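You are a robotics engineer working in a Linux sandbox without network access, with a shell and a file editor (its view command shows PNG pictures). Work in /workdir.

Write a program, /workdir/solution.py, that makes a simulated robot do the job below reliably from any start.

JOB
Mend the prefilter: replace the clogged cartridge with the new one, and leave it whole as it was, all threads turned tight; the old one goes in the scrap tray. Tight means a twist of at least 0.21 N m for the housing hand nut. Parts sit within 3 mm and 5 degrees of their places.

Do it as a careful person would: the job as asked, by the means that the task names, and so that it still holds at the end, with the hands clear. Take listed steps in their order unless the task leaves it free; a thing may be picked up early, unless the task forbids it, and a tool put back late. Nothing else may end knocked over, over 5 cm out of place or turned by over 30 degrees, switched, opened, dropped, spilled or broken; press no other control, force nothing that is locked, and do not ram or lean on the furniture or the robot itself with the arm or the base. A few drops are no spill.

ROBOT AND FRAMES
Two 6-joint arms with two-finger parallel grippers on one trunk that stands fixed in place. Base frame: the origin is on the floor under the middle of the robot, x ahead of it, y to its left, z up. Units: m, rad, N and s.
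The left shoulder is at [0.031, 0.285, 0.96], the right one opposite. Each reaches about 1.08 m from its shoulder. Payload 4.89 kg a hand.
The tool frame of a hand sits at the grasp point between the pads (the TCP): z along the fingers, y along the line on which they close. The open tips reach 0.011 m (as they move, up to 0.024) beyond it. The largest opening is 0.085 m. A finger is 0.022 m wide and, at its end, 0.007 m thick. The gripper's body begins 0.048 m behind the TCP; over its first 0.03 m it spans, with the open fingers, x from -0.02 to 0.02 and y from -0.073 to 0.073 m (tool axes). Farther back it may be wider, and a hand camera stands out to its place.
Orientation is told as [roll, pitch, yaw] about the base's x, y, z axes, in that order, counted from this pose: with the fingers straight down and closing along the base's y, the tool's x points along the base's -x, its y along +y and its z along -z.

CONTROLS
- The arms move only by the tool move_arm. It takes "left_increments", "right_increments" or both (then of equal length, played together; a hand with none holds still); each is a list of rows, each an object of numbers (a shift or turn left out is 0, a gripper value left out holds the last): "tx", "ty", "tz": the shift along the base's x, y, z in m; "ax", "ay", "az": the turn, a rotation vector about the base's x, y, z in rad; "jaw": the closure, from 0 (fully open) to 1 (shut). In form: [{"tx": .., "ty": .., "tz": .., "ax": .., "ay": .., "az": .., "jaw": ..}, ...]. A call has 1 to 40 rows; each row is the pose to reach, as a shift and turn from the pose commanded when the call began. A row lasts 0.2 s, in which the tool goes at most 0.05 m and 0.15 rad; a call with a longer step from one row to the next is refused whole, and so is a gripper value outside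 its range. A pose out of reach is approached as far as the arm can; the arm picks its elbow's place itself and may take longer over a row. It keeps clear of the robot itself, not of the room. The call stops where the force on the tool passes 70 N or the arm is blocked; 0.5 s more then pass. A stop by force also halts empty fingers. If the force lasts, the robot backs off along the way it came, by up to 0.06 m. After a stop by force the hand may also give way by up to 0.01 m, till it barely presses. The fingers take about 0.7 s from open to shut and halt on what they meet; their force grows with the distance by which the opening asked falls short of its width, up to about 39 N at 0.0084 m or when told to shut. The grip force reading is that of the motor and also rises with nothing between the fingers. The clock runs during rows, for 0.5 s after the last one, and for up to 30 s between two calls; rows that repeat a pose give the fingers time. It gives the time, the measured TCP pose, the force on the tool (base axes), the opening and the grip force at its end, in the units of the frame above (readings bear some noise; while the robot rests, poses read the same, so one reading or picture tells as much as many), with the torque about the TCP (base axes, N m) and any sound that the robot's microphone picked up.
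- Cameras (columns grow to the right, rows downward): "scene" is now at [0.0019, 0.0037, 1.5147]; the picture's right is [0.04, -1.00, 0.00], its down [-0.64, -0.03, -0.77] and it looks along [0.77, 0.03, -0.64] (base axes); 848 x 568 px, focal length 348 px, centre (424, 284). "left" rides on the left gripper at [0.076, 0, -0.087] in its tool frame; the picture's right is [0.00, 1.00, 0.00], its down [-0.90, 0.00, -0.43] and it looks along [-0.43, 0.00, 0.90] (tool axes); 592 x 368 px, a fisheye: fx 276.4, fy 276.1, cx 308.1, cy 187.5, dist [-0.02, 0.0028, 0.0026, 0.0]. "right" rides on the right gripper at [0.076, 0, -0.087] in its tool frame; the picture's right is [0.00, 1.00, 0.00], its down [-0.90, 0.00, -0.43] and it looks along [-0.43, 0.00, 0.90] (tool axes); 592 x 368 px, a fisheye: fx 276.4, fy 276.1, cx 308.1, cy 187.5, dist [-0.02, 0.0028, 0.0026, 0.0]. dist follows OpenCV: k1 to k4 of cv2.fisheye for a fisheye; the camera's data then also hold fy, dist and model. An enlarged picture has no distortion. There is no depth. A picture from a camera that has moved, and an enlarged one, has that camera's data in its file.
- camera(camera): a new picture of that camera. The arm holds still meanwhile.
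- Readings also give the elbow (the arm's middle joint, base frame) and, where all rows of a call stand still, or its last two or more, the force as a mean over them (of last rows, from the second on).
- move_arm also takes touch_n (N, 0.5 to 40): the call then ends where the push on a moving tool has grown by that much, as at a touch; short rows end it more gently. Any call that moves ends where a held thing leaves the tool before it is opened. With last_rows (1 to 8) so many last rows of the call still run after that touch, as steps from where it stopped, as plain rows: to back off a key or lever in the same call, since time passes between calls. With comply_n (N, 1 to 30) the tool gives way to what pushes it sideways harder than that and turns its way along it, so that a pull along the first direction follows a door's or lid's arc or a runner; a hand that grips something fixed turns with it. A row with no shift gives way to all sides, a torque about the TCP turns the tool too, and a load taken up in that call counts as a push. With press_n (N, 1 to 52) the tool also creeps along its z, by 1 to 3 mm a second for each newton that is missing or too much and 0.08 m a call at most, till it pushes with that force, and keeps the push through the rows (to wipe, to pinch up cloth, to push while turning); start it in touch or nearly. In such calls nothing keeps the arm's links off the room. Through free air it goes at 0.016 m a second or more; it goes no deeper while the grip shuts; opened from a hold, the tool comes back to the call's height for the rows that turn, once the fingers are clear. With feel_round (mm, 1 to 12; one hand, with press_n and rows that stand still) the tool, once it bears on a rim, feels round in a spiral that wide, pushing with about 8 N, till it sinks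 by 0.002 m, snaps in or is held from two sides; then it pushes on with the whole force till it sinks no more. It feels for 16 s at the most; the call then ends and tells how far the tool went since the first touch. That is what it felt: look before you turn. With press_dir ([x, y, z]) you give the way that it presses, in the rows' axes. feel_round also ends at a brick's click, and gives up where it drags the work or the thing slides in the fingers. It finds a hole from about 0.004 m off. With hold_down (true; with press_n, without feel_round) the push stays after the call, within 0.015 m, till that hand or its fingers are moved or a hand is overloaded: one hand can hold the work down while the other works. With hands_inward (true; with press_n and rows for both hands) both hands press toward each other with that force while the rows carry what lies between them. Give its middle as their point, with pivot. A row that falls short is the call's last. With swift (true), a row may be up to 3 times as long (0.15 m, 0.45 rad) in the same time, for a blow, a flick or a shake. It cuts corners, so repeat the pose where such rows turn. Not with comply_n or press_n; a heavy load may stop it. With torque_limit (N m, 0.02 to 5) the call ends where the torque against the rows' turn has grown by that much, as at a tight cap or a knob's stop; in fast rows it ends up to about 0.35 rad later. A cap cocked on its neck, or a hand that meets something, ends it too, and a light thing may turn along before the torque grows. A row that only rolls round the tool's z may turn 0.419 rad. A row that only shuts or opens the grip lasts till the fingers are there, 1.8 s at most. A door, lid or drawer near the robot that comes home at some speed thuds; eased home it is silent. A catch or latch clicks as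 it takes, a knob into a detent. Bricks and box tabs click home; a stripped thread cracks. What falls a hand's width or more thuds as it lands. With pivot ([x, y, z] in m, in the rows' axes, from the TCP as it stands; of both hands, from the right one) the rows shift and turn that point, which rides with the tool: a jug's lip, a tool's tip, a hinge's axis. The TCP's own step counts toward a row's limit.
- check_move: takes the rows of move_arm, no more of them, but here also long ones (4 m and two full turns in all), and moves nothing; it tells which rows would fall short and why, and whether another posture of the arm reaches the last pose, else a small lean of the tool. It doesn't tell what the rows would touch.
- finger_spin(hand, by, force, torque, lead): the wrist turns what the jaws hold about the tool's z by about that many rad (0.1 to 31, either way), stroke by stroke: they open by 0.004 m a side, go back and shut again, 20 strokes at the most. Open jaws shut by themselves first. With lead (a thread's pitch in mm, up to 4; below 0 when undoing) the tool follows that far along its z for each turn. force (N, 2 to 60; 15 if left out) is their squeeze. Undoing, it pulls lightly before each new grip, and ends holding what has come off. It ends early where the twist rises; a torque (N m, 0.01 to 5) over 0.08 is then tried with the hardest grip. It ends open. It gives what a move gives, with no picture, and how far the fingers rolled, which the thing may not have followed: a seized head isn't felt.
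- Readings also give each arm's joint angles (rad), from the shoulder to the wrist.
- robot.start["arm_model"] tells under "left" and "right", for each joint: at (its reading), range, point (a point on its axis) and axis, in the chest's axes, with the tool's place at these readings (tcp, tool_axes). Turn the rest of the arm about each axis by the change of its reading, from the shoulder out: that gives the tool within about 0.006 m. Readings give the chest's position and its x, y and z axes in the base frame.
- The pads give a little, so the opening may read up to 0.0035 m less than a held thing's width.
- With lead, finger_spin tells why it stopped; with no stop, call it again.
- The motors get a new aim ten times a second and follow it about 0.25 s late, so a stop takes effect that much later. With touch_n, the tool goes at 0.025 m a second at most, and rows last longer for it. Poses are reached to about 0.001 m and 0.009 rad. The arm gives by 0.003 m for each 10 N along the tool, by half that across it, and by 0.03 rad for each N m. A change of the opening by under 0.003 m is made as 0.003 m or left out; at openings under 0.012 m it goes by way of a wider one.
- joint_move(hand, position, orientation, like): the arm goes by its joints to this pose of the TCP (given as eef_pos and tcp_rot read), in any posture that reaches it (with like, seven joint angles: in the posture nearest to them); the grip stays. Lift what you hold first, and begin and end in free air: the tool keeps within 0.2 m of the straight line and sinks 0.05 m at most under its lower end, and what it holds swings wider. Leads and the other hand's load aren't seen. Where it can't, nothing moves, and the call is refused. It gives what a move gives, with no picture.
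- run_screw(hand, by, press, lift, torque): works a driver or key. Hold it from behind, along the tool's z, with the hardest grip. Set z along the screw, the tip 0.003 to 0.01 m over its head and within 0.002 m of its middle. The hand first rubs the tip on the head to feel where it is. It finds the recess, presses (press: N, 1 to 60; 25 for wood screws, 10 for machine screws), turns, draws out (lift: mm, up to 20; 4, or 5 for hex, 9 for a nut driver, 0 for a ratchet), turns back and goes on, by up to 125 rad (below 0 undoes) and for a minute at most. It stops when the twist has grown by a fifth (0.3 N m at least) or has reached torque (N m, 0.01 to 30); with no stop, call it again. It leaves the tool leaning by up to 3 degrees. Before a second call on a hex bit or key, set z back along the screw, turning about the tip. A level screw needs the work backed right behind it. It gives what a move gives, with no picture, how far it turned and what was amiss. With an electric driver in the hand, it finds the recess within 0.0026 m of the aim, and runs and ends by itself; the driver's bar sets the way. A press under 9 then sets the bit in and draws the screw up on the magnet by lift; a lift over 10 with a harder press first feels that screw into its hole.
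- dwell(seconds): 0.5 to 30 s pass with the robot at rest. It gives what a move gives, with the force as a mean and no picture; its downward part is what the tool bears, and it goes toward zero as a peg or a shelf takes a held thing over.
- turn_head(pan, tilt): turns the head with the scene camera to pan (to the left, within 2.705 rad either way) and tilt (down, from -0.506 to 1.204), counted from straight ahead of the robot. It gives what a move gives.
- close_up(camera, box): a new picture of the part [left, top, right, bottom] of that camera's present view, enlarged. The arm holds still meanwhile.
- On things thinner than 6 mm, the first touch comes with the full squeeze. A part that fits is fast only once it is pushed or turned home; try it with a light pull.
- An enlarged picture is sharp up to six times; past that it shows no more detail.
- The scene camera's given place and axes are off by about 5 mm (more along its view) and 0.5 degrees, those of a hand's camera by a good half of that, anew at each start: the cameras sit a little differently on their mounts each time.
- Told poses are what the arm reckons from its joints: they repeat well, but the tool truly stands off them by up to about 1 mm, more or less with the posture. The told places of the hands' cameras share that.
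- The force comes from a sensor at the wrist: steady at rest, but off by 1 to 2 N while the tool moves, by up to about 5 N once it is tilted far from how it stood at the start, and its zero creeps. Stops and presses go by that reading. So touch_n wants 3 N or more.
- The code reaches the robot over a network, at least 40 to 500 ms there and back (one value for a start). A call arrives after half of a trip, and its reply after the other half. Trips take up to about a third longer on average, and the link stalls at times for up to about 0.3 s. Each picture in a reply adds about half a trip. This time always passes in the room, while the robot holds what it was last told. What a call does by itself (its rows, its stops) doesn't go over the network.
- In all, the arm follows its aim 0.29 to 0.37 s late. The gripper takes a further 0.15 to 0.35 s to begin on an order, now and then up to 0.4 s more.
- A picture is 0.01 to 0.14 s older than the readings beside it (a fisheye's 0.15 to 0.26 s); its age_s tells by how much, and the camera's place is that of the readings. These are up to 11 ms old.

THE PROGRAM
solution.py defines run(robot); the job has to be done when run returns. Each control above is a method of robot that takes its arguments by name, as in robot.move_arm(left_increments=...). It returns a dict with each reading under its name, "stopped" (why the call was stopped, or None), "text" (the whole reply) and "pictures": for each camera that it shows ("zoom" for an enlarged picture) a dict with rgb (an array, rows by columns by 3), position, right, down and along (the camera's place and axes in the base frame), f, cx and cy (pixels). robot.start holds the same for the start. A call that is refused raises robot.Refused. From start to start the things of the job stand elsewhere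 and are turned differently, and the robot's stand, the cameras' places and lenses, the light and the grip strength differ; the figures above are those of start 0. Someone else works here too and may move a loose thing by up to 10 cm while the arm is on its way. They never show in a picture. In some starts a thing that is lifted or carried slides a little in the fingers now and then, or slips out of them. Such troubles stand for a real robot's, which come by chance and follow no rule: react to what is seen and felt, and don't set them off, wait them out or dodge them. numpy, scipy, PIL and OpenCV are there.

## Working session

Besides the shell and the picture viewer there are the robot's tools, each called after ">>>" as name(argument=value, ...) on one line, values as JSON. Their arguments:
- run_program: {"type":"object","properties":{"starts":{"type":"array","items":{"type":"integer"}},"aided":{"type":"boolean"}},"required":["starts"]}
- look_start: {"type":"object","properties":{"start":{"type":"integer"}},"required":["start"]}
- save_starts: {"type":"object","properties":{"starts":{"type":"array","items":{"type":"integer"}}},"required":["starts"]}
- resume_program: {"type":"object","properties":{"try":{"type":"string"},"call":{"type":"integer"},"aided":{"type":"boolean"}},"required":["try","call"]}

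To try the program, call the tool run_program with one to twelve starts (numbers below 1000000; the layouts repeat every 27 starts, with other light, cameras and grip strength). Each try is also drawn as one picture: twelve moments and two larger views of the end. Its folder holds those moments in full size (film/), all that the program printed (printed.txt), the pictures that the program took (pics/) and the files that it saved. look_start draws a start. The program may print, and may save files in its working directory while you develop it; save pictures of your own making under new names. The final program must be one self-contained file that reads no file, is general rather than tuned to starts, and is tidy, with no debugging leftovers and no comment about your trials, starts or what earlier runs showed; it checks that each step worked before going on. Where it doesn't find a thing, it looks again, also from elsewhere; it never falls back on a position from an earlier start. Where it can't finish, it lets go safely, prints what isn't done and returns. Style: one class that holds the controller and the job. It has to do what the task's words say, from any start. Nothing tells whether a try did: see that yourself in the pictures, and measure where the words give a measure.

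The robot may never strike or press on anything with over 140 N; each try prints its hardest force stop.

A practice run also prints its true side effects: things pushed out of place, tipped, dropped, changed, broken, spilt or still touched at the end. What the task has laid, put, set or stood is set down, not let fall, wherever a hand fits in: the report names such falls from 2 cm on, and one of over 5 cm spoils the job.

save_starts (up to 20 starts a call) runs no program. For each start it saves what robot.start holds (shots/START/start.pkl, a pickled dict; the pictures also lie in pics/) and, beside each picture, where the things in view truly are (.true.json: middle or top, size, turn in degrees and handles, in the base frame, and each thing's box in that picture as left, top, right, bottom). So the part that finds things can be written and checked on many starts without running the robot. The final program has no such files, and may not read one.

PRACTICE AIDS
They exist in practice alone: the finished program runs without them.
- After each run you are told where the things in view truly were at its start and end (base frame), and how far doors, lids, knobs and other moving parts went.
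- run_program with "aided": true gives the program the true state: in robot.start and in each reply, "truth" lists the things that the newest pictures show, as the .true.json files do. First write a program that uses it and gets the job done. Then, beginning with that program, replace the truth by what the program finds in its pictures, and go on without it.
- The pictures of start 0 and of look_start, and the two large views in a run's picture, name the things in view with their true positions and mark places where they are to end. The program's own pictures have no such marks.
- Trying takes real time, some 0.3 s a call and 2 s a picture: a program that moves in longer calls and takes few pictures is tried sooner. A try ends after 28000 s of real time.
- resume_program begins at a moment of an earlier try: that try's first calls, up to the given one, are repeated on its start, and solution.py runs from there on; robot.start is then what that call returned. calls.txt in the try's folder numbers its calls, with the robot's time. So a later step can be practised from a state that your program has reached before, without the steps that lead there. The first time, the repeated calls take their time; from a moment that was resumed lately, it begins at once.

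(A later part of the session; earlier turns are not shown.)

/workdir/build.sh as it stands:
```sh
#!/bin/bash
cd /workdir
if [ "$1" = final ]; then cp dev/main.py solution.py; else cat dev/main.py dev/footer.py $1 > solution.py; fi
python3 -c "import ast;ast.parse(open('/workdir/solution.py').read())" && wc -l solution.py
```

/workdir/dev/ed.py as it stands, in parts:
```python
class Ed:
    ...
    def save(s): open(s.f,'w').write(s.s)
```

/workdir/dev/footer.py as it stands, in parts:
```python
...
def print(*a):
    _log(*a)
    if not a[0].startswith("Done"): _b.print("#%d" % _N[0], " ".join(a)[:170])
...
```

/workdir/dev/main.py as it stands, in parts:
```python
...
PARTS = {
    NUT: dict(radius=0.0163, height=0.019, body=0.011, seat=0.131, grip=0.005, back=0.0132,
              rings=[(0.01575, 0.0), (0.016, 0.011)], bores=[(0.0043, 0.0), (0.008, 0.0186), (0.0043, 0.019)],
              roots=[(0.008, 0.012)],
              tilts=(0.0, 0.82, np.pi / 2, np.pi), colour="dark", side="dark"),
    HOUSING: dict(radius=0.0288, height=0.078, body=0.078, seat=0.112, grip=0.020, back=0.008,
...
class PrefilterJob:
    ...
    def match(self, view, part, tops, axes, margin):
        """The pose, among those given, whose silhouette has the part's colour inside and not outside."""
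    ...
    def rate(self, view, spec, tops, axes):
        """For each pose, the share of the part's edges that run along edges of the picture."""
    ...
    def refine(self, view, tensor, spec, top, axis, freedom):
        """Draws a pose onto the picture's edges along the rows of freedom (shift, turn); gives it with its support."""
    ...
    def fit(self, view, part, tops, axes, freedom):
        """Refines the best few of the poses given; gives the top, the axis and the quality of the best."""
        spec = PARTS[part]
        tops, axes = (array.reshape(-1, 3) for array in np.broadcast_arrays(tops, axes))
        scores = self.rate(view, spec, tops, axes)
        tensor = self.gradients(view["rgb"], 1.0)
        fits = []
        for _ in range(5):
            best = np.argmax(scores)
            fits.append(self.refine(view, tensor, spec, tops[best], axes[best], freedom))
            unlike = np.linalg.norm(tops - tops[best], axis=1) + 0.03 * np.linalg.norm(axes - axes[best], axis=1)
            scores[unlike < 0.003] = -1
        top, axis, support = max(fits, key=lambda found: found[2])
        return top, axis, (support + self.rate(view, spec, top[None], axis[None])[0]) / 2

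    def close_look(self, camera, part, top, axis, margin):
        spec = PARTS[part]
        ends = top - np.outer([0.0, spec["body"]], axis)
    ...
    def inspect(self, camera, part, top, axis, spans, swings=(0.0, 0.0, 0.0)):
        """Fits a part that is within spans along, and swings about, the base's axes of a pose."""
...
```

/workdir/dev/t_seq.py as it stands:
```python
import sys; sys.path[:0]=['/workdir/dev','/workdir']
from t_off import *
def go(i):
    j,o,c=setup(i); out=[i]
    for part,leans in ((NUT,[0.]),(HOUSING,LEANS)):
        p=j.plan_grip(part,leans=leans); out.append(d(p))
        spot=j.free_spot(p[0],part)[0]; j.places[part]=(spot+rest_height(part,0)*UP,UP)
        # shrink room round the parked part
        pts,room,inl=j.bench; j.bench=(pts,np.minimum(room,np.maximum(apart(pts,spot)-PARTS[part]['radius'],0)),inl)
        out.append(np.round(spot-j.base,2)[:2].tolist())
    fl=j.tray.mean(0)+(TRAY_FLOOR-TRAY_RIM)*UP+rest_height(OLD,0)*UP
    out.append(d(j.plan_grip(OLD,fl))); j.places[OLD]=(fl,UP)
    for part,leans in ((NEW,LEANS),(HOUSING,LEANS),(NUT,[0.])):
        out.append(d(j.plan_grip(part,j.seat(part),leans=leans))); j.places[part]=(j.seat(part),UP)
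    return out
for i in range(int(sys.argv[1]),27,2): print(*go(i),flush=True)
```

```bash
cd /workdir && grep -v -E "match|close_up|tray" runs/036_start118/log.txt | cut -c1-190 | tail -42; echo; grep -v -E "match|close_up|tray" runs/037_start129/log.txt | cut -c1-190 | head -130
```

```text
case [0.7997, -0.11, 0.74] 273.8
#1 276.3 let_go>set_jaws L p[0.7895,0.0455,0.9476] r[-0.003,-0.161,-0.335] F[0.2,-0.9,0.7] Tz0.01 w0.0161
#2 280.3 rest>travel>go L p[0.5095,0.3897,1.1203] r[-0.005,-0.002,-0.002] F[0.4,-0.3,0.3] Tz-0.02 w0.0161
     fit clogged cartridge [0.7959, -0.0961, 0.837] axis [-0.133, 0.189] q 0.14 moved [-3.8, 13.9, -20.5] ERR [77.9, -3.1, 55.0] tilt 90
     fit clogged cartridge [0.7249, -0.0739, 0.804] axis [0.0, 0.0] q 0.21 moved [12.2, 12.1, -0.0] ERR [6.9, 19.1, 22.0] tilt 90
     fit clogged cartridge [0.6947, -0.0962, 0.804] axis [0.0, 0.0] q 0.23 moved [-6.0, 10.8, -0.0] ERR [-23.3, -3.2, 22.0] tilt 90
     fit clogged cartridge [0.6937, -0.0707, 0.7618] axis [-0.707, 0.708] q 0.84 moved [-25.1, 21.4, -0.0] ERR [-24.3, 22.3, -20.2] tilt 90
     fit clogged cartridge [0.7052, -0.0733, 0.74] axis [0.0, 0.0] q 0.26 moved [-7.5, 12.7, -0.0] ERR [-12.8, 19.7, -42.0] tilt 90
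     fit clogged cartridge [0.6907, -0.0993, 0.74] axis [0.0, 0.0] q 0.23 moved [-10.0, 7.7, -0.0] ERR [-27.3, -6.3, -42.0] tilt 90
     fit hand nut [0.8695, -0.2412, 0.759] axis [0.0, 0.0] q 0.83 moved [0.8, 0.8, -0.0] ERR [0.5, 0.8, -0.0] tilt 0
     fit housing [0.8409, -0.3284, 0.818] axis [0.0, 0.0] q 0.83 moved [-3.8, 0.6, 0.0] ERR [1.9, 0.6, 0.0] tilt 0
     fit new cartridge [0.7137, -0.211, 0.804] axis [0.0, 0.0] q 0.71 moved [-2.0, 1.0, -0.0] ERR [0.7, -1.0, 0.0] tilt 0
#13 290.5 approach>hover>set_jaws L p[0.5096,0.3897,1.1202] r[-0.005,-0.002,-0.002] F[0.3,0.1,0.1] Tz-0.02 w0.0828
#14 294.6 hover>travel>go L p[0.5101,0.2704,1.1202] r[0.002,0.0,1.524] F[0.1,0.5,0.5] Tz-0.02 w0.0828
#15 298.6 hover>travel>go L p[0.7157,-0.0931,0.9228] r[0.002,0.005,0.789] F[-0.3,0.6,0.3] Tz-0.01 w0.0828
#16 303.7 hover>descend>feel_to L p[0.7169,-0.093,0.8234] r[0.002,0.005,0.789] F[0.3,-0.1,0.6] Tz-0.02 w0.0828
     fit clogged cartridge [0.6961, -0.0694, 0.7606] axis [-0.7, 0.714] q 0.89 moved [2.1, 1.6, -1.2] ERR [-21.9, 23.6, -21.4] tilt 90
#18 309.0 scrap>approach>go L p[0.718,-0.0932,0.8232] r[-0.003,-0.002,0.771] F[0.7,0.4,0.6] Tz-0.02 w0.0828
#19 312.3 approach>descend>feel_to L p[0.7186,-0.0917,0.7683] r[-0.003,-0.002,0.771] F[0.4,0.1,0.4] Tz-0.01 w0.0828
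     fit clogged cartridge [0.6961, -0.0696, 0.7609] axis [-0.701, 0.713] q 0.86 moved [0.0, -0.2, 0.3] ERR [-21.9, 23.4, -21.1] tilt 90
#21 314.4 scrap>approach>go L p[0.7187,-0.0925,0.7683] r[-0.003,-0.002,0.771] F[0.4,-0.1,0.4] Tz-0.02 w0.0828
#22 316.4 scrap>lift>set_jaws L p[0.719,-0.0927,0.7685] r[0.003,-0.002,0.772] F[0.3,-0.5,0.4] Tz-0.01 w0.0641
#23 317.9 scrap>lift>feel_to L p[0.7186,-0.0927,0.7834] r[0.003,-0.002,0.772] F[0.1,-0.1,-1.3] Tz-0.03 w0.0641
#24 321.5 lift>rise>go L p[0.7184,-0.0925,0.9229] r[0.003,-0.002,0.772] F[0.3,0.0,-1.0] Tz-0.02 w0.0641
#25 327.0 carry>travel>go L p[0.7842,0.1465,0.9229] r[0.0,0.005,1.047] F[0.3,-0.3,-1.2] Tz-0.02 w0.0641
#26 333.1 carry>descend>feel_to L p[0.784,0.1456,0.7994] r[0.0,0.005,1.047] F[-0.1,0.4,-0.9] Tz-0.01 w0.0641
     fit clogged cartridge [0.757, 0.1612, 0.7896] axis [-0.866, 0.5] q 0.82 moved [0.8, -0.1, 7.8] ERR [-27.0, 16.2, -23.4] tilt 90
#28 335.8 set_down>line_up>go L p[0.7825,0.1455,0.7951] r[0.0,0.005,1.047] F[0.5,-0.2,-1.0] Tz-0.02 w0.0641
#29 337.8 scrap>set_down>feel_to L p[0.7829,0.1467,0.7746] r[0.0,0.005,1.046] F[0.1,0.0,0.2] Tz-0.03 w0.0641 STOP stopped in row 2 (left hand): the force on the tool changed by as much as wa
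#30 339.2 set_down>release>set_jaws L p[0.7829,0.1467,0.7746] r[0.0,0.005,1.047] F[-0.5,-0.3,0.2] Tz-0.03 w0.0828
#31 341.6 travel>rise>go L p[0.7828,0.1466,0.9231] r[0.0,0.005,1.047] F[0.0,-0.5,-0.2] Tz-0.03 w0.0828
#32 345.2 rest>travel>go L p[0.51,0.3894,1.1199] r[-0.002,-0.003,0.002] F[0.3,-0.8,0.0] Tz-0.02 w0.0828
     fit clogged cartridge [0.7536, 0.1261, 0.808] axis [0.0, 0.0] q 0.23 moved [-7.1, -3.9, 0.0] ERR [-28.4, -17.9, 22.0] tilt 90
     fit clogged cartridge [0.7777, 0.1598, 0.804] axis [0.0, 0.0] q 0.19 moved [-22.0, 14.8, -0.0] ERR [-4.3, 15.8, 18.0] tilt 90
     fit clogged cartridge [0.7505, 0.1599, 0.7658] axis [-0.873, 0.488] q 0.86 moved [-31.3, 14.9, 0.0] ERR [-31.5, 15.9, -20.2] tilt 90
     fit clogged cartridge [0.7522, 0.1298, 0.744] axis [0.0, 0.0] q 0.25 moved [-8.5, -0.2, 0.0] ERR [-29.8, -14.2, -42.0] tilt 90
     fit clogged cartridge [0.7835, 0.15, 0.74] axis [0.0, 0.0] q 0.21 moved [-16.2, 5.0, -0.0] ERR [1.5, 6.0, -46.0] tilt 90
     fit hand nut [0.8695, -0.2412, 0.759] axis [0.0, 0.0] q 0.83 moved [0.8, 0.8, -0.0] ERR [0.5, 0.8, -0.0] tilt 0
     fit housing [0.8409, -0.3284, 0.818] axis [0.0, 0.0] q 0.83 moved [-3.8, 0.6, 0.0] ERR [1.9, 0.6, 0.0] tilt 0
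     fit new cartridge [0.7136, -0.2109, 0.804] axis [0.0, 0.0] q 0.70 moved [-2.1, 1.1, -0.0] ERR [0.6, -0.9, 0.0] tilt 0
Done: take the hands clear

case [0.8507, 0.0404, 0.7411] 389.4
#1 391.8 let_go>set_jaws L p[0.8591,0.4535,0.962] r[0.002,-0.084,0.207] F[0.0,0.0,-0.5] Tz0.0 w0.0161
#2 395.4 rest>travel>go L p[0.51,0.3899,1.1197] r[-0.003,-0.002,0.003] F[0.0,0.2,-0.7] Tz0.01 w0.0161
     fit housing [0.8973, 0.5654, 0.8191] axis [0.0, 0.0] q 0.65 moved [-4.4, -3.0, 0.0] ERR [9.3, 1.4, 1.1] tilt 180
     fit housing [0.9375, 0.5925, 0.7699] axis [0.833, 0.554] q 0.50 moved [26.9, 18.1, 0.0] ERR [49.5, 28.5, -48.1] tilt 180
     fit housing [0.8803, 0.5554, 0.7699] axis [-0.862, -0.507] q 0.50 moved [-48.3, -27.9, 0.0] ERR [-7.7, -8.6, -48.1] tilt 180
     fit housing [0.8701, 0.5495, 0.7699] axis [-0.862, -0.506] q 0.50 moved [-19.5, -9.9, 0.0] ERR [-17.9, -14.5, -48.1] tilt 180
     fit housing [0.8973, 0.5654, 0.7411] axis [0.0, 0.0] q 0.76 moved [-4.4, -3.0, 0.0] ERR [9.3, 1.4, -76.9] tilt 180
     fit hand nut [0.8522, 0.1673, 0.7601] axis [0.0, 0.0] q 0.83 moved [4.5, 0.9, 0.0] ERR [3.2, 1.3, 1.1] tilt 0
     fit clogged cartridge [0.8088, 0.2858, 0.8091] axis [0.0, 0.0] q 0.79 moved [-2.9, -0.6, 0.0] ERR [5.8, 0.8, 1.1] tilt 0
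BY ENDS plan ('left', array([[-5.63647568e-01, -5.87785252e-01,  5.80353269e-01],
       [-4.09513929e-01,  8.09016994e-01,  4.21651331e-01],
       [-7.17356091e-01,  2.77555756e-17, -6.96706709e-01]]), 0.057999999999999996)
#11 405.6 approach>hover>set_jaws L p[0.5102,0.3899,1.1197] r[-0.003,-0.002,0.003] F[-0.3,0.0,-0.3] Tz0.01 w0.0763
#12 409.6 hover>travel>go L p[0.8922,0.5619,0.9244] r[0.004,-0.795,0.627] F[1.2,-2.3,-0.8] Tz0.3 w0.0763
#13 413.3 hover>descend>feel_to L p[0.8931,0.5618,0.8589] r[0.004,-0.795,0.627] F[1.1,-2.5,-0.9] Tz0.32 w0.0763
     fit housing [0.8875, 0.5637, 0.7402] axis [0.0, 0.0] q 0.79 moved [-9.8, -1.7, -0.9] ERR [-0.5, -0.3, -77.8] tilt 180
#15 415.6 put_on>approach>go L p[0.8826,0.5608,0.8589] r[-0.003,-0.803,0.632] F[1.7,-2.2,-1.0] Tz0.32 w0.0763
#16 418.9 approach>descend>feel_to L p[0.8831,0.5599,0.8044] r[-0.003,-0.803,0.633] F[1.3,-3.0,-0.7] Tz0.36 w0.0763
     fit housing [0.8884, 0.5643, 0.7402] axis [0.0, 0.0] q 0.78 moved [0.9, 0.6, 0.0] ERR [0.4, 0.3, -77.8] tilt 180
#18 420.8 put_on>approach>go L p[0.884,0.5611,0.8031] r[-0.003,-0.803,0.632] F[1.2,-2.8,-0.5] Tz0.35 w0.0763
#19 422.3 put_on>approach>go L p[0.884,0.561,0.8041] r[0.004,-0.796,0.618] F[1.1,-2.8,-0.9] Tz0.34 w0.0763
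#20 424.3 put_on>lift>set_jaws L p[0.884,0.561,0.8043] r[0.004,-0.796,0.618] F[1.5,-2.7,-1.0] Tz0.34 w0.0568
#21 425.9 put_on>lift>feel_to L p[0.8839,0.5611,0.8185] r[0.004,-0.796,0.618] F[0.8,-2.4,-1.9] Tz0.26 w0.0568
#22 429.6 lift>rise>go L p[0.8832,0.5613,0.9594] r[0.004,-0.796,0.618] F[1.3,-2.5,-2.0] Tz0.32 w0.0568
#23 433.2 carry>travel>go L p[0.8827,0.4201,0.959] r[0.0,-0.003,0.623] F[-0.2,0.5,-0.2] Tz0.01 w0.0568
#24 438.1 carry>travel>go L p[0.884,0.4204,0.9598] r[0.005,0.0,-1.195] F[-0.5,0.2,-1.3] Tz0.01 w0.0568
#25 446.9 carry>travel>go L p[0.7352,-0.069,0.959] r[-0.009,0.776,-1.995] F[-0.7,-2.5,-1.8] Tz0.05 w0.0568
#26 454.2 carry>descend>feel_to L p[0.736,-0.0697,0.8014] r[-0.009,0.776,-1.995] F[-0.4,-2.5,-1.3] Tz0.08 w0.0568
     fit housing [0.7619, -0.0119, 0.7906] axis [0.403, 0.909] q 0.80 moved [0.0, -0.6, 5.1] ERR [15.9, 35.1, -44.4] tilt 96
#28 457.1 set_down>line_up>go L p[0.735,-0.0699,0.7942] r[-0.007,0.88,-1.993] F[-0.6,-2.8,-1.3] Tz0.09 w0.0568
#29 459.0 park>set_down>feel_to L p[0.7352,-0.0691,0.7745] r[-0.007,0.883,-1.993] F[-1.0,-3.1,0.3] Tz0.04 w0.0563 STOP stopped in row 2 (left hand): the force on the tool changed by as much 
#30 460.7 set_down>release>set_jaws L p[0.7352,-0.069,0.7746] r[-0.007,0.881,-1.993] F[-0.6,-2.8,-0.6] Tz0.1 w0.0757
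#31 463.1 travel>rise>go L p[0.7353,-0.0693,0.9238] r[-0.005,0.881,-1.993] F[-0.8,-2.6,-1.1] Tz0.04 w0.0757
#32 468.5 rest>travel>go L p[0.51,0.3904,1.12] r[0.005,0.002,0.004] F[-0.1,-0.5,-0.3] Tz0.01 w0.0757
     fit housing [0.7281, -0.0579, 0.8191] axis [0.0, 0.0] q 0.23 moved [-23.6, 0.7, 0.0] ERR [-19.9, -10.9, 13.1] tilt 90
     fit housing [0.7171, -0.0277, 0.8191] axis [0.0, 0.0] q 0.21 moved [-7.6, 0.9, 0.0] ERR [-30.9, 19.3, 13.1] tilt 90
     fit housing [0.7187, -0.0501, 0.8191] axis [0.0, 0.0] q 0.23 moved [-6.0, 5.5, 0.0] ERR [-29.3, -3.1, 13.1] tilt 90
     fit housing [0.7315, -0.08, 0.7699] axis [-0.421, -0.907] q 0.65 moved [-17.2, -36.3, 0.0] ERR [-16.5, -33.0, -36.1] tilt 90
     fit housing [0.7258, -0.0575, 0.7411] axis [0.0, 0.0] q 0.23 moved [-25.9, 1.1, 0.0] ERR [-22.2, -10.5, -64.9] tilt 90
     fit housing [0.7228, -0.0317, 0.7411] axis [0.0, 0.0] q 0.21 moved [-1.9, -3.1, 0.0] ERR [-25.2, 15.3, -64.9] tilt 90
     fit housing [0.7231, -0.0575, 0.7411] axis [0.0, 0.0] q 0.22 moved [-1.6, -1.9, 0.0] ERR [-24.9, -10.5, -64.9] tilt 90
     fit hand nut [0.8522, 0.1673, 0.7601] axis [0.0, 0.0] q 0.83 moved [4.5, 0.9, 0.0] ERR [3.2, 1.3, 1.1] tilt 0
     fit clogged cartridge [0.8088, 0.2858, 0.8091] axis [0.0, 0.0] q 0.79 moved [-2.9, -0.6, 0.0] ERR [5.8, 0.8, 1.1] tilt 0
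#43 477.9 approach>hover>set_jaws R p[0.51,-0.3898,1.1201] r[-0.001,0.0,0.002] F[0.0,-0.9,-0.3] Tz0.0 w0.0763
#44 481.8 hover>travel>go R p[0.7367,-0.0673,0.9236] r[0.002,-0.801,1.133] F[-0.6,2.3,0.8] Tz-0.12 w0.0763
#45 486.2 hover>descend>feel_to R p[0.7378,-0.0671,0.8395] r[0.002,-0.801,1.131] F[-0.2,2.7,1.2] Tz-0.1 w0.0763
     fit housing [0.7287, -0.0891, 0.7707] axis [-0.412, -0.911] q 0.61 moved [-3.0, -9.5, 0.8] ERR [-19.3, -42.1, -35.3] tilt 90
#47 491.3 stand_up>approach>go R p[0.7349,-0.0761,0.8389] r[0.0,-0.801,1.148] F[-0.1,3.5,0.4] Tz-0.12 w0.0763
#48 494.8 approach>descend>feel_to R p[0.7352,-0.0758,0.777] r[-0.002,-0.801,1.148] F[0.0,2.2,0.6] Tz-0.07 w0.0763
     fit housing [0.7323, -0.0819, 0.7702] axis [-0.373, -0.927] q 0.65 moved [3.6, 7.1, -0.5] ERR [-15.7, -34.9, -35.8] tilt 90
#50 496.9 stand_up>approach>go R p[0.7372,-0.0686,0.7749] r[0.0,-0.801,1.148] F[-0.7,1.8,1.0] Tz-0.11 w0.0763
#51 499.2 stand_up>lift>set_jaws R p[0.7371,-0.0686,0.775] r[0.0,-0.801,1.148] F[-0.6,1.6,1.0] Tz-0.08 w0.0576
#52 500.8 stand_up>lift>feel_to R p[0.7368,-0.0685,0.7896] r[0.0,-0.801,1.148] F[0.3,2.5,-0.5] Tz-0.05 w0.0576
#53 504.5 lift>rise>go R p[0.7367,-0.069,0.9312] r[0.0,-0.801,1.148] F[-0.1,2.3,-0.2] Tz-0.09 w0.0576
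#54 506.3 travel>rise>go R p[0.7368,-0.0689,0.9595] r[0.0,-0.801,1.148] F[0.3,3.1,0.1] Tz-0.08 w0.0576
#55 509.2 carry>travel>go R p[0.7369,-0.0686,0.9591] r[-0.002,0.0,1.15] F[0.6,-0.8,-0.3] Tz0.0 w0.0576
#56 514.8 carry>travel>go R p[0.737,-0.0688,0.9599] r[0.002,0.005,-1.095] F[0.4,-0.1,-0.3] Tz0.01 w0.0568
#57 518.8 carry>travel>go R p[0.8518,-0.1756,0.959] r[0.003,0.733,-1.255] F[0.7,2.1,1.1] Tz0.16 w0.0568
#58 525.0 carry>descend>feel_to R p[0.8527,-0.1742,0.831] r[0.003,0.731,-1.255] F[1.0,1.1,0.5] Tz0.15 w0.0568
     fit housing [0.8526, -0.172, 0.8451] axis [0.095, -0.298] q 0.84 moved [1.5, -2.7, 10.5] ERR [1.6, -3.0, -0.9] tilt 179
#60 528.0 set_down>line_up>go R p[0.8521,-0.1757,0.8269] r[0.0,0.415,-1.257] F[0.8,1.3,0.4] Tz0.09 w0.0568
#61 529.9 park>set_down>feel_to R p[0.852,-0.1759,0.8111] r[0.0,0.415,-1.257] F[1.2,0.7,2.3] Tz0.09 w0.0568 STOP stopped in row 2 (right hand): the force on the tool changed by as much as wa
#62 531.3 set_down>release>set_jaws R p[0.852,-0.1759,0.8111] r[0.0,0.415,-1.257] F[0.7,1.1,1.1] Tz0.08 w0.0759
#63 533.5 travel>rise>go R p[0.852,-0.176,0.924] r[0.0,0.415,-1.257] F[0.7,0.9,0.2] Tz0.07 w0.0759
#64 535.5 rest>travel>go R p[0.8519,-0.1752,0.9244] r[-0.002,0.001,-1.259] F[0.4,-0.5,0.3] Tz0.01 w0.0759
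#65 540.0 rest>travel>go R p[0.8518,-0.1769,0.9239] r[0.0,0.002,0.37] F[1.0,-0.8,0.3] Tz0.01 w0.0759
#66 543.8 rest>travel>go R p[0.5101,-0.3899,1.1195] r[-0.002,-0.003,0.005] F[0.7,0.1,-0.1] Tz0.0 w0.0759
     fit housing [0.8483, -0.195, 0.8191] axis [0.0, 0.0] q 0.65 moved [-2.4, 1.6, 0.0] ERR [-4.7, -17.0, -16.9] tilt 161
     fit housing [0.8216, -0.1894, 0.7699] axis [-0.98, 0.196] q 0.54 moved [-44.2, 7.2, 0.0] ERR [-31.4, -11.4, -66.1] tilt 161
     fit housing [0.8384, -0.1928, 0.7699] axis [-0.98, 0.198] q 0.44 moved [-48.4, 9.8, 0.0] ERR [-14.6, -14.8, -66.1] tilt 161
     fit housing [0.8217, -0.1876, 0.7699] axis [-0.965, 0.26] q 0.57 moved [-23.1, 3.1, 0.0] ERR [-31.3, -9.6, -66.1] tilt 161
     fit housing [0.8484, -0.195, 0.7411] axis [0.0, 0.0] q 0.80 moved [-2.3, 1.6, 0.0] ERR [-4.6, -17.0, -94.9] tilt 161
     fit hand nut [0.8522, 0.1673, 0.7601] axis [0.0, 0.0] q 0.83 moved [4.5, 0.9, 0.0] ERR [3.2, 1.3, 1.1] tilt 0
     fit clogged cartridge [0.8088, 0.2858, 0.8091] axis [0.0, 0.0] q 0.79 moved [-2.9, -0.6, 0.0] ERR [5.8, 0.8, 1.1] tilt 0
#75 553.5 approach>hover>set_jaws R p[0.5102,-0.3898,1.1195] r[-0.002,-0.001,0.005] F[0.9,0.3,-0.4] Tz0.0 w0.0759
#76 557.4 hover>travel>go R p[0.843,-0.1958,0.924] r[0.009,-0.801,0.1] F[-1.7,0.9,0.5] Tz-0.13 w0.0759
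#77 561.0 hover>descend>feel_to R p[0.8431,-0.1957,0.8597] r[0.009,-0.801,0.098] F[-1.4,1.6,0.2] Tz-0.18 w0.0759
     fit housing [0.8543, -0.1966, 0.74] axis [0.0, 0.0] q 0.81 moved [5.9, -1.6, -1.1] ERR [1.3, -18.6, -96.0] tilt 161
#79 563.3 stand_up>approach>go R p[0.8484,-0.1967,0.8589] r[-0.004,-0.799,0.108] F[-1.1,1.0,0.3] Tz-0.13 w0.0759
#80 566.5 approach>descend>feel_to R p[0.8486,-0.1969,0.8042] r[-0.004,-0.799,0.108] F[-1.0,1.2,0.4] Tz-0.14 w0.0759
     fit housing [0.8533, -0.1966, 0.7408] axis [0.0, 0.0] q 0.82 moved [-1.0, 0.0, 0.7] ERR [0.3, -18.6, -95.2] tilt 161
#82 568.5 stand_up>approach>go R p[0.8474,-0.1979,0.8041] r[-0.004,-0.799,0.108] F[-1.1,0.8,0.0] Tz-0.1 w0.0759
#83 569.9 stand_up>approach>go R p[0.8476,-0.1968,0.8042] r[-0.004,-0.799,0.108] F[-0.9,1.1,-0.3] Tz-0.14 w0.0759
#84 572.2 stand_up>lift>set_jaws R p[0.8475,-0.1968,0.8044] r[0.001,-0.8,0.105] F[-1.4,1.7,0.5] Tz-0.21 w0.0581
#85 573.8 stand_up>lift>feel_to R p[0.8476,-0.1967,0.819] r[0.001,-0.8,0.103] F[-1.5,0.5,-1.2] Tz-0.09 w0.0581
#86 576.1 lift>rise>go R p[0.8476,-0.1972,0.9226] r[0.001,-0.801,0.103] F[-1.6,0.8,-0.9] Tz-0.12 w0.0416 STOP stopped in row 9 (right hand): the held thing left the tool; the commanded pose 
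Could not yet put the housing back: the housing has slipped out of the fingers
#87 580.0 rest>travel>go R p[0.51,-0.3895,1.1201] r[0.004,0.0,0.005] F[0.9,-0.5,0.4] Tz0.0 w0.0
     fit housing [0.8482, -0.1936, 0.8191] axis [0.0, 0.0] q 0.66 moved [-2.5, 0.0, 0.0] ERR [-4.8, 2.4, 1.1] tilt 180
     fit housing [0.9032, -0.2079, 0.7699] axis [0.965, -0.262] q 0.56 moved [40.4, -14.2, 0.0] ERR [50.2, -11.9, -48.1] tilt 180
     fit housing [0.8482, -0.1936, 0.7411] axis [0.0, 0.0] q 0.80 moved [-2.5, -0.0, 0.0] ERR [-4.8, 2.4, -76.9] tilt 180
     fit hand nut [0.8522, 0.1673, 0.7601] axis [0.0, 0.0] q 0.83 moved [4.5, 0.9, 0.0] ERR [3.2, 1.3, 1.1] tilt 0
     fit clogged cartridge [0.8088, 0.2858, 0.8091] axis [0.0, 0.0] q 0.79 moved [-2.9, -0.6, 0.0] ERR [5.8, 0.8, 1.1] tilt 0
#94 587.4 approach>hover>set_jaws R p[0.5101,-0.3895,1.12] r[0.004,0.0,0.005] F[1.2,-0.3,0.0] Tz0.0 w0.0759
#95 591.2 hover>travel>go R p[0.8421,-0.1944,0.9237] r[-0.002,-0.801,0.105] F[-0.9,1.1,0.1] Tz-0.13 w0.0757
#96 594.9 hover>descend>feel_to R p[0.8425,-0.1945,0.8596] r[-0.002,-0.801,0.105] F[-1.4,0.7,0.0] Tz-0.11 w0.0757
     fit housing [0.8541, -0.1951, 0.7399] axis [0.0, 0.0] q 0.81 moved [5.9, -1.5, -1.2] ERR [1.1, 0.9, -78.1] tilt 180
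#98 597.1 stand_up>approach>go R p[0.849,-0.1955,0.8595] r[-0.002,-0.801,0.105] F[-1.3,1.1,-0.4] Tz-0.14 w0.0757
#99 600.4 approach>descend>feel_to R p[0.8486,-0.1956,0.8032] r[-0.002,-0.801,0.105] F[-1.0,0.9,0.0] Tz-0.11 w0.0757
     fit housing [0.8532, -0.1955, 0.7398] axis [0.0, 0.0] q 0.81 moved [-0.9, -0.4, -0.1] ERR [0.2, 0.5, -78.2] tilt 180
#101 602.4 stand_up>approach>go R p[0.8473,-0.1955,0.8034] r[-0.002,-0.801,0.105] F[-1.2,1.0,0.2] Tz-0.11 w0.0757
#102 604.5 stand_up>lift>set_jaws R p[0.8474,-0.1967,0.8036] r[0.007,-0.801,0.099] F[-1.1,1.4,0.2] Tz-0.16 w0.0581
#103 606.1 stand_up>lift>feel_to R p[0.8467,-0.1949,0.8182] r[0.007,-0.801,0.098] F[-1.7,1.0,-1.2] Tz-0.15 w0.0576
#104 609.7 lift>rise>go R p[0.8472,-0.1949,0.9587] r[0.009,-0.794,0.098] F[-1.3,1.4,-1.0] Tz-0.18 w0.0576
#105 614.6 carry>travel>go R p[0.814,-0.1177,0.9593] r[-0.009,0.761,-0.948] F[1.9,0.2,0.8] Tz0.21 w0.0576
#106 621.9 carry>descend>feel_to R p[0.8139,-0.1172,0.8024] r[0.0,0.768,-0.943] F[1.2,0.9,1.9] Tz0.2 w0.0576
     fit housing [0.7776, -0.0664, 0.7964] axis [-0.587, 0.809] q 0.83 moved [1.1, -0.7, 10.4] ERR [-22.4, 30.6, -41.6] tilt 90
#108 624.6 set_down>line_up>go R p[0.8136,-0.1171,0.794] r[-0.007,0.787,-0.946] F[1.4,0.7,0.8] Tz0.19 w0.0576
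#109 626.5 park>set_down>feel_to R p[0.8132,-0.1167,0.773] r[-0.007,0.789,-0.946] F[0.4,0.6,2.0] Tz0.15 w0.0576 STOP stopped in row 2 (right hand): the force on the tool changed by as much a
#110 628.0 set_down>release>set_jaws R p[0.8132,-0.1167,0.7731] r[-0.007,0.789,-0.946] F[1.2,0.6,1.1] Tz0.2 w0.0752
#111 630.6 travel>rise>go R p[0.8135,-0.1169,0.9244] r[-0.007,0.789,-0.946] F[1.8,0.8,1.1] Tz0.23 w0.0752
#112 634.4 rest>travel>go R p[0.5094,-0.3895,1.1196] r[0.0,-0.001,0.005] F[0.7,-0.4,-0.1] Tz0.01 w0.0752
     fit housing [0.8104, -0.0725, 0.8191] axis [0.0, 0.0] q 0.22 moved [1.7, 4.1, 0.0] ERR [7.4, 20.5, 9.1] tilt 90
     fit housing [0.7825, -0.0971, 0.8191] axis [0.0, 0.0] q 0.25 moved [3.8, 3.5, 0.0] ERR [-20.5, -4.1, 9.1] tilt 90
     fit housing [0.7805, -0.0747, 0.8191] axis [0.0, 0.0] q 0.22 moved [-1.2, -1.1, 0.0] ERR [-22.5, 18.3, 9.1] tilt 90
     fit housing [0.7801, -0.06, 0.7699] axis [-0.578, 0.816] q 0.81 moved [-22.6, 31.7, 0.0] ERR [-22.9, 33.0, -40.1] tilt 90
     fit housing [0.8021, -0.0778, 0.7411] axis [0.0, 0.0] q 0.22 moved [-6.6, -1.2, 0.0] ERR [-0.9, 15.2, -68.9] tilt 90
     fit housing [0.7678, -0.1031, 0.7411] axis [0.0, 0.0] q 0.24 moved [-10.9, -2.5, 0.0] ERR [-35.2, -10.1, -68.9] tilt 90
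     fit housing [0.7999, -0.0772, 0.7411] axis [0.0, 0.0] q 0.22 moved [18.2, -3.6, 0.0] ERR [-3.1, 15.8, -68.9] tilt 90
     fit hand nut [0.8522, 0.1673, 0.7601] axis [0.0, 0.0] q 0.83 moved [4.5, 0.9, 0.0] ERR [3.2, 1.3, 1.1] tilt 0
     fit clogged cartridge [0.8088, 0.2858, 0.8091] axis [0.0, 0.0] q 0.78 moved [-2.9, -0.6, 0.0] ERR [5.8, 0.8, 1.1] tilt 0
#123 643.2 approach>hover>set_jaws R p[0.5095,-0.3894,1.1195] r[0.002,0.0,0.003] F[0.7,-0.2,0.3] Tz0.01 w0.0752
#124 647.7 hover>travel>go R p[0.5095,-0.3401,1.1197] r[0.002,0.0,1.675] F[0.9,-0.5,0.3] Tz0.0 w0.0752
#125 651.5 hover>travel>go R p[0.7886,-0.0716,0.9241] r[-0.002,0.793,2.187] F[-0.9,-2.1,-0.1] Tz0.17 w0.0752
#126 655.9 hover>descend>feel_to R p[0.7886,-0.0716,0.8392] r[-0.002,0.793,2.187] F[-1.3,-2.2,0.2] Tz0.2 w0.0752
     fit housing [0.7799, -0.0607, 0.7681] axis [-0.589, 0.808] q 0.85 moved [-0.5, -0.3, -1.8] ERR [-23.1, 32.3, -41.9] tilt 90
#128 660.9 stand_up>approach>go R p[0.7883,-0.0725,0.8392] r[-0.004,0.804,2.203] F[-1.0,-2.4,0.3] Tz0.2 w0.0752
#129 664.6 approach>descend>feel_to R p[0.7885,-0.0716,0.7735] r[-0.004,0.804,2.203] F[-0.8,-2.5,0.1] Tz0.2 w0.0752
     fit housing [0.7796, -0.0605, 0.7689] axis [-0.589, 0.808] q 0.78 moved [-0.4, 0.2, 0.9] ERR [-23.4, 32.5, -41.1] tilt 90
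```

```bash
cd /workdir && grep -n -E "^#(3[3-9]|4[0-9]) " runs/037_start129/log.txt | cut -c1-140; grep -n -A3 -B3 "0.7315, -0.08, 0.7699" runs/037_start129/log.txt | cut -c1-170; ls runs/037_start129/pics | head -60 | tr '\n' ' '
```

```text
62:#33  viewpoints>overview>look close_up {'camera': 'scene','box': [215,232,602,342]}
65:#34  inspect>close_look>look close_up {'camera': 'scene','box': [419,265,469,315]}
69:#35  inspect>close_look>look close_up {'camera': 'scene','box': [409,271,459,322]}
73:#36  inspect>close_look>look close_up {'camera': 'scene','box': [418,271,468,322]}
77:#37  inspect>close_look>look close_up {'camera': 'scene','box': [415,277,465,327]}
81:#38  inspect>close_look>look close_up {'camera': 'scene','box': [419,265,469,315]}
85:#39  inspect>close_look>look close_up {'camera': 'scene','box': [409,271,459,322]}
89:#40  inspect>close_look>look close_up {'camera': 'scene','box': [418,271,468,322]}
93:#41  inspect>close_look>look close_up {'camera': 'scene','box': [356,263,406,313]}
97:#42  inspect>close_look>look close_up {'camera': 'scene','box': [312,258,362,308]}
100:#43 477.9 approach>hover>set_jaws R p[0.51,-0.3898,1.1201] r[-0.001,0.0,0.002] F[0.0,-0.9,-0.3] Tz0.0 w0.0763
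101:#44 481.8 hover>travel>go R p[0.7367,-0.0673,0.9236] r[0.002,-0.801,1.133] F[-0.6,2.3,0.8] Tz-0.12 w0.0763
102:#45 486.2 hover>descend>feel_to R p[0.7378,-0.0671,0.8395] r[0.002,-0.801,1.131] F[-0.2,2.7,1.2] Tz-0.1 w0.0763
103:#46  inspect>close_look>look close_up {'camera': 'right','box': [213,22,428,250]}
105:#47 491.3 stand_up>approach>go R p[0.7349,-0.0761,0.8389] r[0.0,-0.801,1.148] F[-0.1,3.5,0.4] Tz-0.12 w0.0763
106:#48 494.8 approach>descend>feel_to R p[0.7352,-0.0758,0.777] r[-0.002,-0.801,1.148] F[0.0,2.2,0.6] Tz-0.07 w0.0763
107:#49  inspect>close_look>look close_up {'camera': 'right','box': [216,131,428,367]}
75-     match housing [0.7187, -0.0501, 0.8191] [0.0, 0.0, 1.0] score 0.19 err [-29.3, -3.1, 13.1]
76-     match housing [0.7608, -0.0065, 0.7699] [0.31, 0.95, 0.0] score 0.82 err [12.8, 40.5, -36.1]
77-#37  inspect>close_look>look close_up {'camera': 'scene','box': [415,277,465,327]}
78:     fit housing [0.7315, -0.08, 0.7699] axis [-0.421, -0.907] q 0.65 moved [-17.2, -36.3, 0.0] ERR [-16.5, -33.0, -36.1] tilt 90
79:     match housing [0.7315, -0.08, 0.7699] [-0.42, -0.91, 0.0] score 0.95 err [-16.5, -33.0, -36.1]
80-     match housing [0.7517, -0.0586, 0.7411] [0.0, 0.0, -1.0] score 0.37 err [3.7, -11.6, -64.9]
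81-#38  inspect>close_look>look close_up {'camera': 'scene','box': [419,265,469,315]}
82-     fit housing [0.7258, -0.0575, 0.7411] axis [0.0, 0.0] q 0.23 moved [-25.9, 1.1, 0.0] ERR [-22.2, -10.5, -64.9] tilt 90
218_scene.json 218_scene.png 219_left.json 219_left.png 220_right.json 220_right.png 223_zoom.json 223_zoom.png 224_zoom.json 224_zoom.png 225_zoom.json 225_zoom.png 226_zoom.json 226_zoom.png 227_zoom.json 227_zoom.png 228_zoom.json 228_zoom.png 229_zoom.json 229_zoom.png 230_zoom.json 230_zoom.png 235_zoom.json 235_zoom.png 238_zoom.json 238_zoom.png 249_zoom.json 249_zoom.png 256_zoom.json 256_zoom.png 257_zoom.json 257_zoom.png 258_zoom.json 258_zoom.png 259_zoom.json 259_zoom.png 260_zoom.json 260_zoom.png 261_zoom.json 261_zoom.png 262_zoom.json 262_zoom.png 263_zoom.json 263_zoom.png 264_zoom.json 264_zoom.png 265_zoom.json 265_zoom.png 269_zoom.json 269_zoom.png 273_zoom.json 273_zoom.png 284_zoom.json 284_zoom.png 292_zoom.json 292_zoom.png 293_zoom.json 293_zoom.png 294_zoom.json 294_zoom.png 
```

```bash
cd /workdir && python3 -c "
from PIL import Image
ims=[Image.open('runs/037_start129/pics/%d_zoom.png'%k).convert('RGB') for k in (260,269,273)]
print([i.size for i in ims])
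ims=[i.resize((int(i.width*420/i.height),420)) for i in ims]
W=sum(i.width for i in ims); o=Image.new('RGB',(W,420)); x=0
for i in ims: o.paste(i,(x,0)); x+=i.width
o.save('v/a.png')"
```

```text
[(848, 568), (592, 592), (592, 592)]
```

View /workdir/v/a.png

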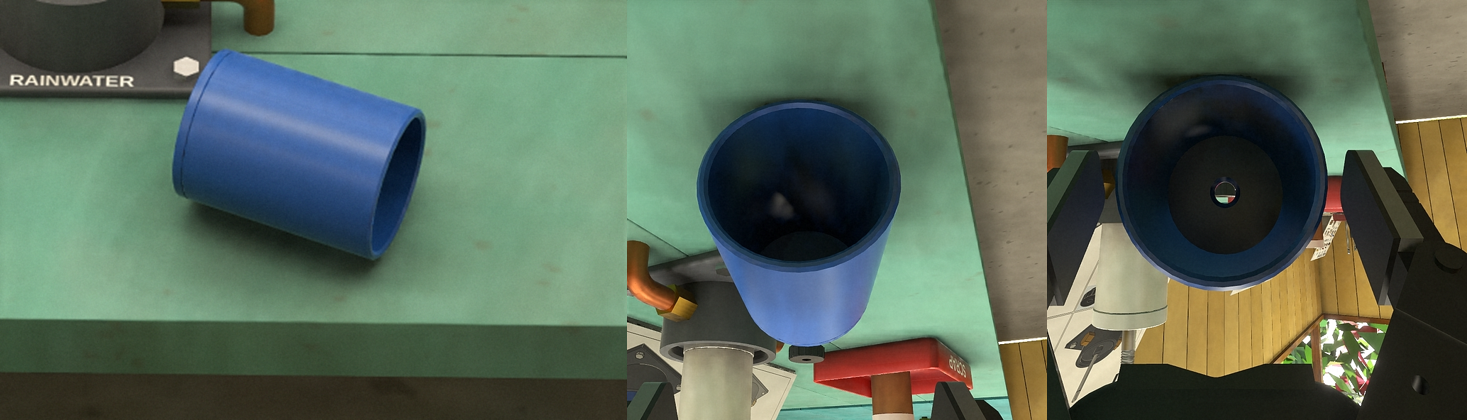

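```bash
cd /workdir && cat > dev/t_flip.py <<'EOF'
import sys,json,numpy as np
from PIL import Image
sys.path.insert(0,'dev')
import main as M
J=M.PrefilterJob.__new__(M.PrefilterJob); J.base=np.array([0.8507,0.0404,0.7411])
def load(p):
    v=json.load(open(p+'.json')); v={k:(np.array(x) if isinstance(x,list) and k!='dist' else x) for k,x in v.items()}
    v['rgb']=np.array(Image.open(p+'.png').convert('RGB')); return v
import re
L=open('runs/031_start129/log.txt').read()
print(re.findall(r'calibrate.*',L))
for k in (260,269,273):
    v=load('runs/037_start129/pics/%d_zoom'%k)
    J.close_look=lambda *a:v
    for ax in (np.array([0.41,0.912,0]),-np.array([0.41,0.912,0])):
        mid=np.array([0.7479,-0.0446,0.7699])
        t,a,q=J.inspect('scene',M.HOUSING,mid+0.039*ax,ax,(0.014,0.014,0.004),(0,0,0.2))
        print(k,t.round(4),a.round(2),round(q,3),'rate',J.rate(v,M.PARTS[M.HOUSING],t[None],a[None]).round(3))
EOF
python3 dev/t_flip.py
```

```text
['calibrate left [0.82, 1.78, -4.51] base [0.8507, 0.0404, 0.7411]', 'calibrate scene [-0.93, 0.67, -4.62] base [0.8507, 0.0404, 0.7411]', 'calibrate_other_hand>travel>go R p[0.8506,0.0405,0.9241] r[0.0,-0.162,0.417] F[-0.3,0.5,-0.8] Tz-0.02 w0.0851', 'calibrate right [-0.98, -1.02, 0.49] base [0.8507, 0.0404, 0.7411]']
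260 [ 0.7568 -0.0089  0.7715] [0.41 0.91 0.01] 0.73 rate [0.822]
260 [ 0.7223 -0.0841  0.771 ] [-0.41 -0.91 -0.01] 0.626 rate [0.565]
269 [ 0.7652 -0.0103  0.7711] [0.4  0.91 0.  ] 0.909 rate [0.963]
269 [ 0.7338 -0.0814  0.7709] [-0.4  -0.91 -0.  ] 0.745 rate [0.749]
273 [ 0.7649 -0.0102  0.7692] [ 0.41  0.91 -0.02] 0.92 rate [0.902]
273 [ 0.7378 -0.0784  0.7698] [-0.27 -0.96  0.03] 0.626 rate [0.649]
```

```bash
cd /workdir && cat >> dev/t_flip.py <<'EOF'
print('--- as in the run')
v=load('runs/037_start129/pics/260_zoom'); v['position']=v['position']-np.array([-0.93,0.67,-4.62])*1e-3
J.close_look=lambda *a:v
ref=J.refine
def ref2(*a):
    o=ref(*a); print('   from',a[3].round(4),a[4].round(2),'->',o[0].round(4),o[1].round(2),round(o[2],3),'rate',J.rate(v,M.PARTS[M.HOUSING],o[0][None],o[1][None]).round(3)); return o
J.refine=ref2
print(J.inspect('scene',M.HOUSING,np.array([0.7608,-0.0065,0.7699]),np.array([0.309,0.951,0]),(0.014,0.012,0),(0,0,np.pi)))
print(J.inspect('scene',M.HOUSING,np.array([0.7608,-0.0065,0.7699]),np.array([0.309,0.951,0]),(0.014,0.012,0),(0,0,0.3)))
EOF
python3 dev/t_flip.py | sed -n '/---/,$p'
```

```text
--- as in the run
   from [ 0.7652 -0.0102  0.7699] [0.42 0.91 0.  ] -> [ 0.7639 -0.0102  0.7699] [ 0.42  0.91 -0.  ] 0.626 rate [0.861]
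   from [ 0.7672 -0.0113  0.7699] [0.47 0.88 0.  ] -> [ 0.7663 -0.0104  0.7699] [0.46 0.89 0.  ] 0.446 rate [0.709]
   from [ 0.763  -0.0093  0.7699] [0.37 0.93 0.  ] -> [ 0.764  -0.0095  0.7699] [0.4  0.92 0.01] 0.506 rate [0.861]
   from [ 0.7316 -0.0806  0.7699] [-0.44 -0.9   0.  ] -> [ 0.7315 -0.08    0.7699] [-0.42 -0.91  0.  ] 0.676 rate [0.61]
   from [ 0.7337 -0.0816  0.7699] [-0.39 -0.92  0.  ] -> [ 0.7311 -0.081   0.7699] [-0.4  -0.92 -0.02] 0.615 rate [0.63]
(array([ 0.73151083, -0.08002281,  0.7699    ]), array([-0.4212631 , -0.90687239,  0.00136836]), np.float64(0.6431774855092496))
   from [ 0.7642 -0.0102  0.7699] [0.42 0.91 0.  ] -> [ 0.7639 -0.0102  0.7699] [ 0.42  0.91 -0.  ] 0.626 rate [0.861]
   from [ 0.762  -0.0083  0.7699] [0.37 0.93 0.  ] -> [ 0.7643 -0.009   0.7699] [0.39 0.92 0.03] 0.597 rate [0.874]
   from [ 0.7672 -0.0113  0.7699] [0.47 0.88 0.  ] -> [ 0.7663 -0.0104  0.7699] [0.46 0.89 0.  ] 0.446 rate [0.709]
   from [ 0.765  -0.0083  0.7699] [0.37 0.93 0.  ] -> [ 0.7647 -0.009   0.7699] [ 0.38  0.93 -0.01] 0.419 rate [0.642]
   from [ 0.753  -0.0063  0.7699] [0.37 0.93 0.  ] -> [ 0.7535 -0.0066  0.7699] [ 0.37  0.93 -0.  ] 0.465 rate [0.58]
(array([ 0.76394589, -0.01019078,  0.7699    ]), array([ 0.42292361,  0.90609749, -0.00222725]), np.float64(0.7435808449287575))
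```

```bash
cd /workdir && nproc && cat > dev/t_rule.py <<'EOF'
import sys,json,re,glob,numpy as np
from PIL import Image
sys.path.insert(0,'dev')
import main as M
from multiprocessing import Pool
def load(p):
    v=json.load(open(p+'.json')); v={k:(np.array(x) if isinstance(x,list) and k!='dist' else x) for k,x in v.items()}
    v['rgb']=np.array(Image.open(p+'.png').convert('RGB')); return v
def one(run):
    L=open('runs/%s/log.txt'%run).read().split('\n')
    pics=sorted(glob.glob('runs/%s/pics/*_zoom.png'%run),key=lambda p:int(p.split('/')[-1].split('_')[0]))
    idx=[i for i,l in enumerate(L) if l.startswith('#') and ' close_up ' in l]
    pics=pics[-len(idx):]
    if len(pics)!=len(idx): return [run+' mismatch']
    base=re.findall(r'base (\[.*?\])','\n'.join(L)) or re.findall(r'case (\[.*?\])',L[0])
    out=[]
    for i,p in zip(idx,pics):
        if "'scene'" in L[i]: continue
        m=re.match(r'\s+fit (.*?) (\[.*?\]) axis (\[.*?\]) q (\S+) moved (\[.*?\])',L[i+1])
        if not m or np.abs(eval(m[3])).max()>0.05 or float(m[4])<0.5: continue
        part,top=m[1],np.array(eval(m[2]))
        J=M.PrefilterJob.__new__(M.PrefilterJob); J.base=np.array(eval(base[-1]))
        if top[2]<0.745: continue
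        v=load(p[:-4]); J.close_look=lambda *a:v
        fits=[]; ref=J.refine
        def ref2(*a):
            o=ref(*a); fits.append(o); return o
        J.refine=ref2
        J.inspect('left',part,top,M.UP,(0.008,0.008,0.008))
        r=[J.rate(v,M.PARTS[part],f[0][None],f[1][None])[0] for f in fits]
        a=int(np.argmax([f[2] for f in fits])); b=int(np.argmax([f[2]+x for f,x in zip(fits,r)]))
        d=(fits[b][0]-fits[a][0])*1e3
        out.append((run,p.split('/')[-1],part,d.round(1),round(fits[a][2],2),round(r[a],2),round(fits[b][2],2),round(r[b],2)))
    return out
if __name__=='__main__':
    res=sum(Pool(4).map(one,sys.argv[1:]),[])
    print(len(res),'fits')
    for r in res:
        if isinstance(r,str) or np.abs(r[3]).max()>0.5: print(r)
EOF
python3 dev/t_rule.py $(cd runs; ls -d 030_start1* 031_start1{24,25,26,27,28,29,30,31}) 2>&1 | tail -40
```

```text
2
540 fits
```

```bash
cd /workdir && cp dev/main.py dev/main_v9.py && python3 - <<'EOF'
p='dev/main.py'; s=open(p).read()
old='''            fits.append(self.refine(view, tensor, spec, tops[best], axes[best], freedom))
            unlike = np.linalg.norm(tops - tops[best], axis=1) + 0.03 * np.linalg.norm(axes - axes[best], axis=1)
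            scores[unlike < 0.003] = -1
        top, axis, support = max(fits, key=lambda found: found[2])
        return top, axis, (support + self.rate(view, spec, top[None], axis[None])[0]) / 2
'''
new='''            fits.append(self.refine(view, tensor, spec, tops[best], axes[best], freedom))
            unlike = np.linalg.norm(tops - tops[best], axis=1) + 0.03 * np.linalg.norm(axes - axes[best], axis=1)
            scores[unlike < 0.003] = -1
        tops, axes, support = map(np.array, zip(*fits))
        quality = (support + self.rate(view, spec, tops, axes)) / 2
        best = np.argmax(quality)
        return tops[best], axes[best], quality[best]
'''
assert old in s
open(p,'w').write(s.replace(old,new))
EOF
python3 dev/t_flip.py | sed -n '/---/,$p' | grep array; (timeout 500 python3 dev/t_seq.py 0 2>&1 | tail -15 | cut -c1-200) ; ./build.sh
```

```text
(array([ 0.76394486, -0.0101902 ,  0.7699    ]), array([ 0.4229174 ,  0.90610033, -0.00224868]), np.float64(0.7434395934937992))
(array([ 0.76394589, -0.01019078,  0.7699    ]), array([ 0.42292361,  0.90609749, -0.00222725]), np.float64(0.7435808449287575))
0 ('r', 0.31, -0.0) [0.02, -0.25] ('r', 0.31, 0.08) [0.04, -0.34] ('l', -0.31, 0.08) ('r', 0.1, 0.08) ('r', -0.1, 0.08) ('r', -0.0, -0.0)
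2 ('l', -0.21, -0.0) [0.04, 0.36] ('l', -0.21, -0.0) [-0.06, 0.14] ('l', -0.21, 0.08) ('r', 0.21, 0.4) ('l', -0.1, -0.0) ('l', 0.21, -0.0)
4 ('r', 0.31, -0.0) [0.06, -0.12] ('r', 0.31, -0.0) [0.02, -0.29] ('l', -0.42, -0.0) ('r', -0.0, -0.0) ('r', -0.1, -0.0) ('r', 0.1, -0.0)
6 ('r', 0.42, -0.0) [0.08, -0.11] ('r', 0.42, -0.0) [0.03, -0.19] ('l', -0.42, -0.0) ('r', 0.42, -0.0) ('r', 0.1, -0.0) ('r', 0.21, -0.0)
8 ('l', -0.31, -0.0) [0.05, 0.13] ('l', -0.31, -0.0) [-0.07, 0.12] ('l', -0.31, -0.0) ('l', -0.52, -0.0) ('l', -0.21, -0.0) ('l', -0.31, -0.0)
10 ('r', 0.21, -0.0) [0.07, -0.14] ('r', 0.21, -0.0) [0.02, -0.23] ('r', 0.21, 0.16) ('r', 0.1, -0.0) ('r', -0.1, -0.0) ('r', -0.0, -0.0)
12 ('r', 0.31, -0.0) [0.05, -0.13] ('r', 0.31, -0.0) [0.04, -0.3] ('l', -0.42, 0.08) ('r', -0.0, -0.0) ('r', -0.1, -0.0) ('r', 0.1, -0.0)
14 ('r', 0.21, -0.0) [0.07, -0.13] ('r', 0.21, -0.0) [0.04, -0.22] ('r', 0.21, 0.08) ('r', 0.1, -0.0) ('r', -0.1, -0.0) ('r', 0.1, -0.0)
16 ('r', 0.31, -0.0) [0.05, -0.12] ('r', 0.31, -0.0) [0.06, -0.3] ('l', -0.42, 0.08) ('r', 0.1, -0.0) ('r', -0.1, -0.0) ('r', 0.1, -0.0)
18 ('r', 0.31, -0.0) [0.02, -0.16] ('r', 0.31, 0.08) [0.04, -0.36] ('l', -0.42, 0.16) ('r', -0.0, -0.0) ('r', -0.21, 0.08) ('r', 0.1, -0.0)
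20 ('r', 0.31, -0.0) [0.0, -0.26] ('r', 0.31, 0.08) [0.04, -0.34] ('l', -0.42, 0.16) ('r', 0.1, -0.0) ('r', -0.1, 0.08) ('r', -0.0, -0.0)
22 ('r', 0.31, -0.0) [0.04, -0.14] ('r', 0.31, -0.0) [0.11, -0.2] ('l', -0.42, -0.0) ('r', 0.1, -0.0) ('r', -0.0, -0.0) ('r', 0.1, -0.0)
24 ('r', 0.31, -0.0) [0.04, -0.24] ('r', 0.31, -0.0) [0.08, -0.32] ('l', -0.42, -0.0) ('r', 0.21, -0.0) ('r', -0.1, -0.0) ('r', -0.0, -0.0)
26 ('r', 0.31, -0.0) [0.03, -0.15] ('r', 0.31, -0.0) [0.02, -0.35] ('l', -0.42, -0.0) ('r', -0.0, -0.0) ('r', -0.1, -0.0) ('r', 0.21, -0.0)
1254 solution.py
```

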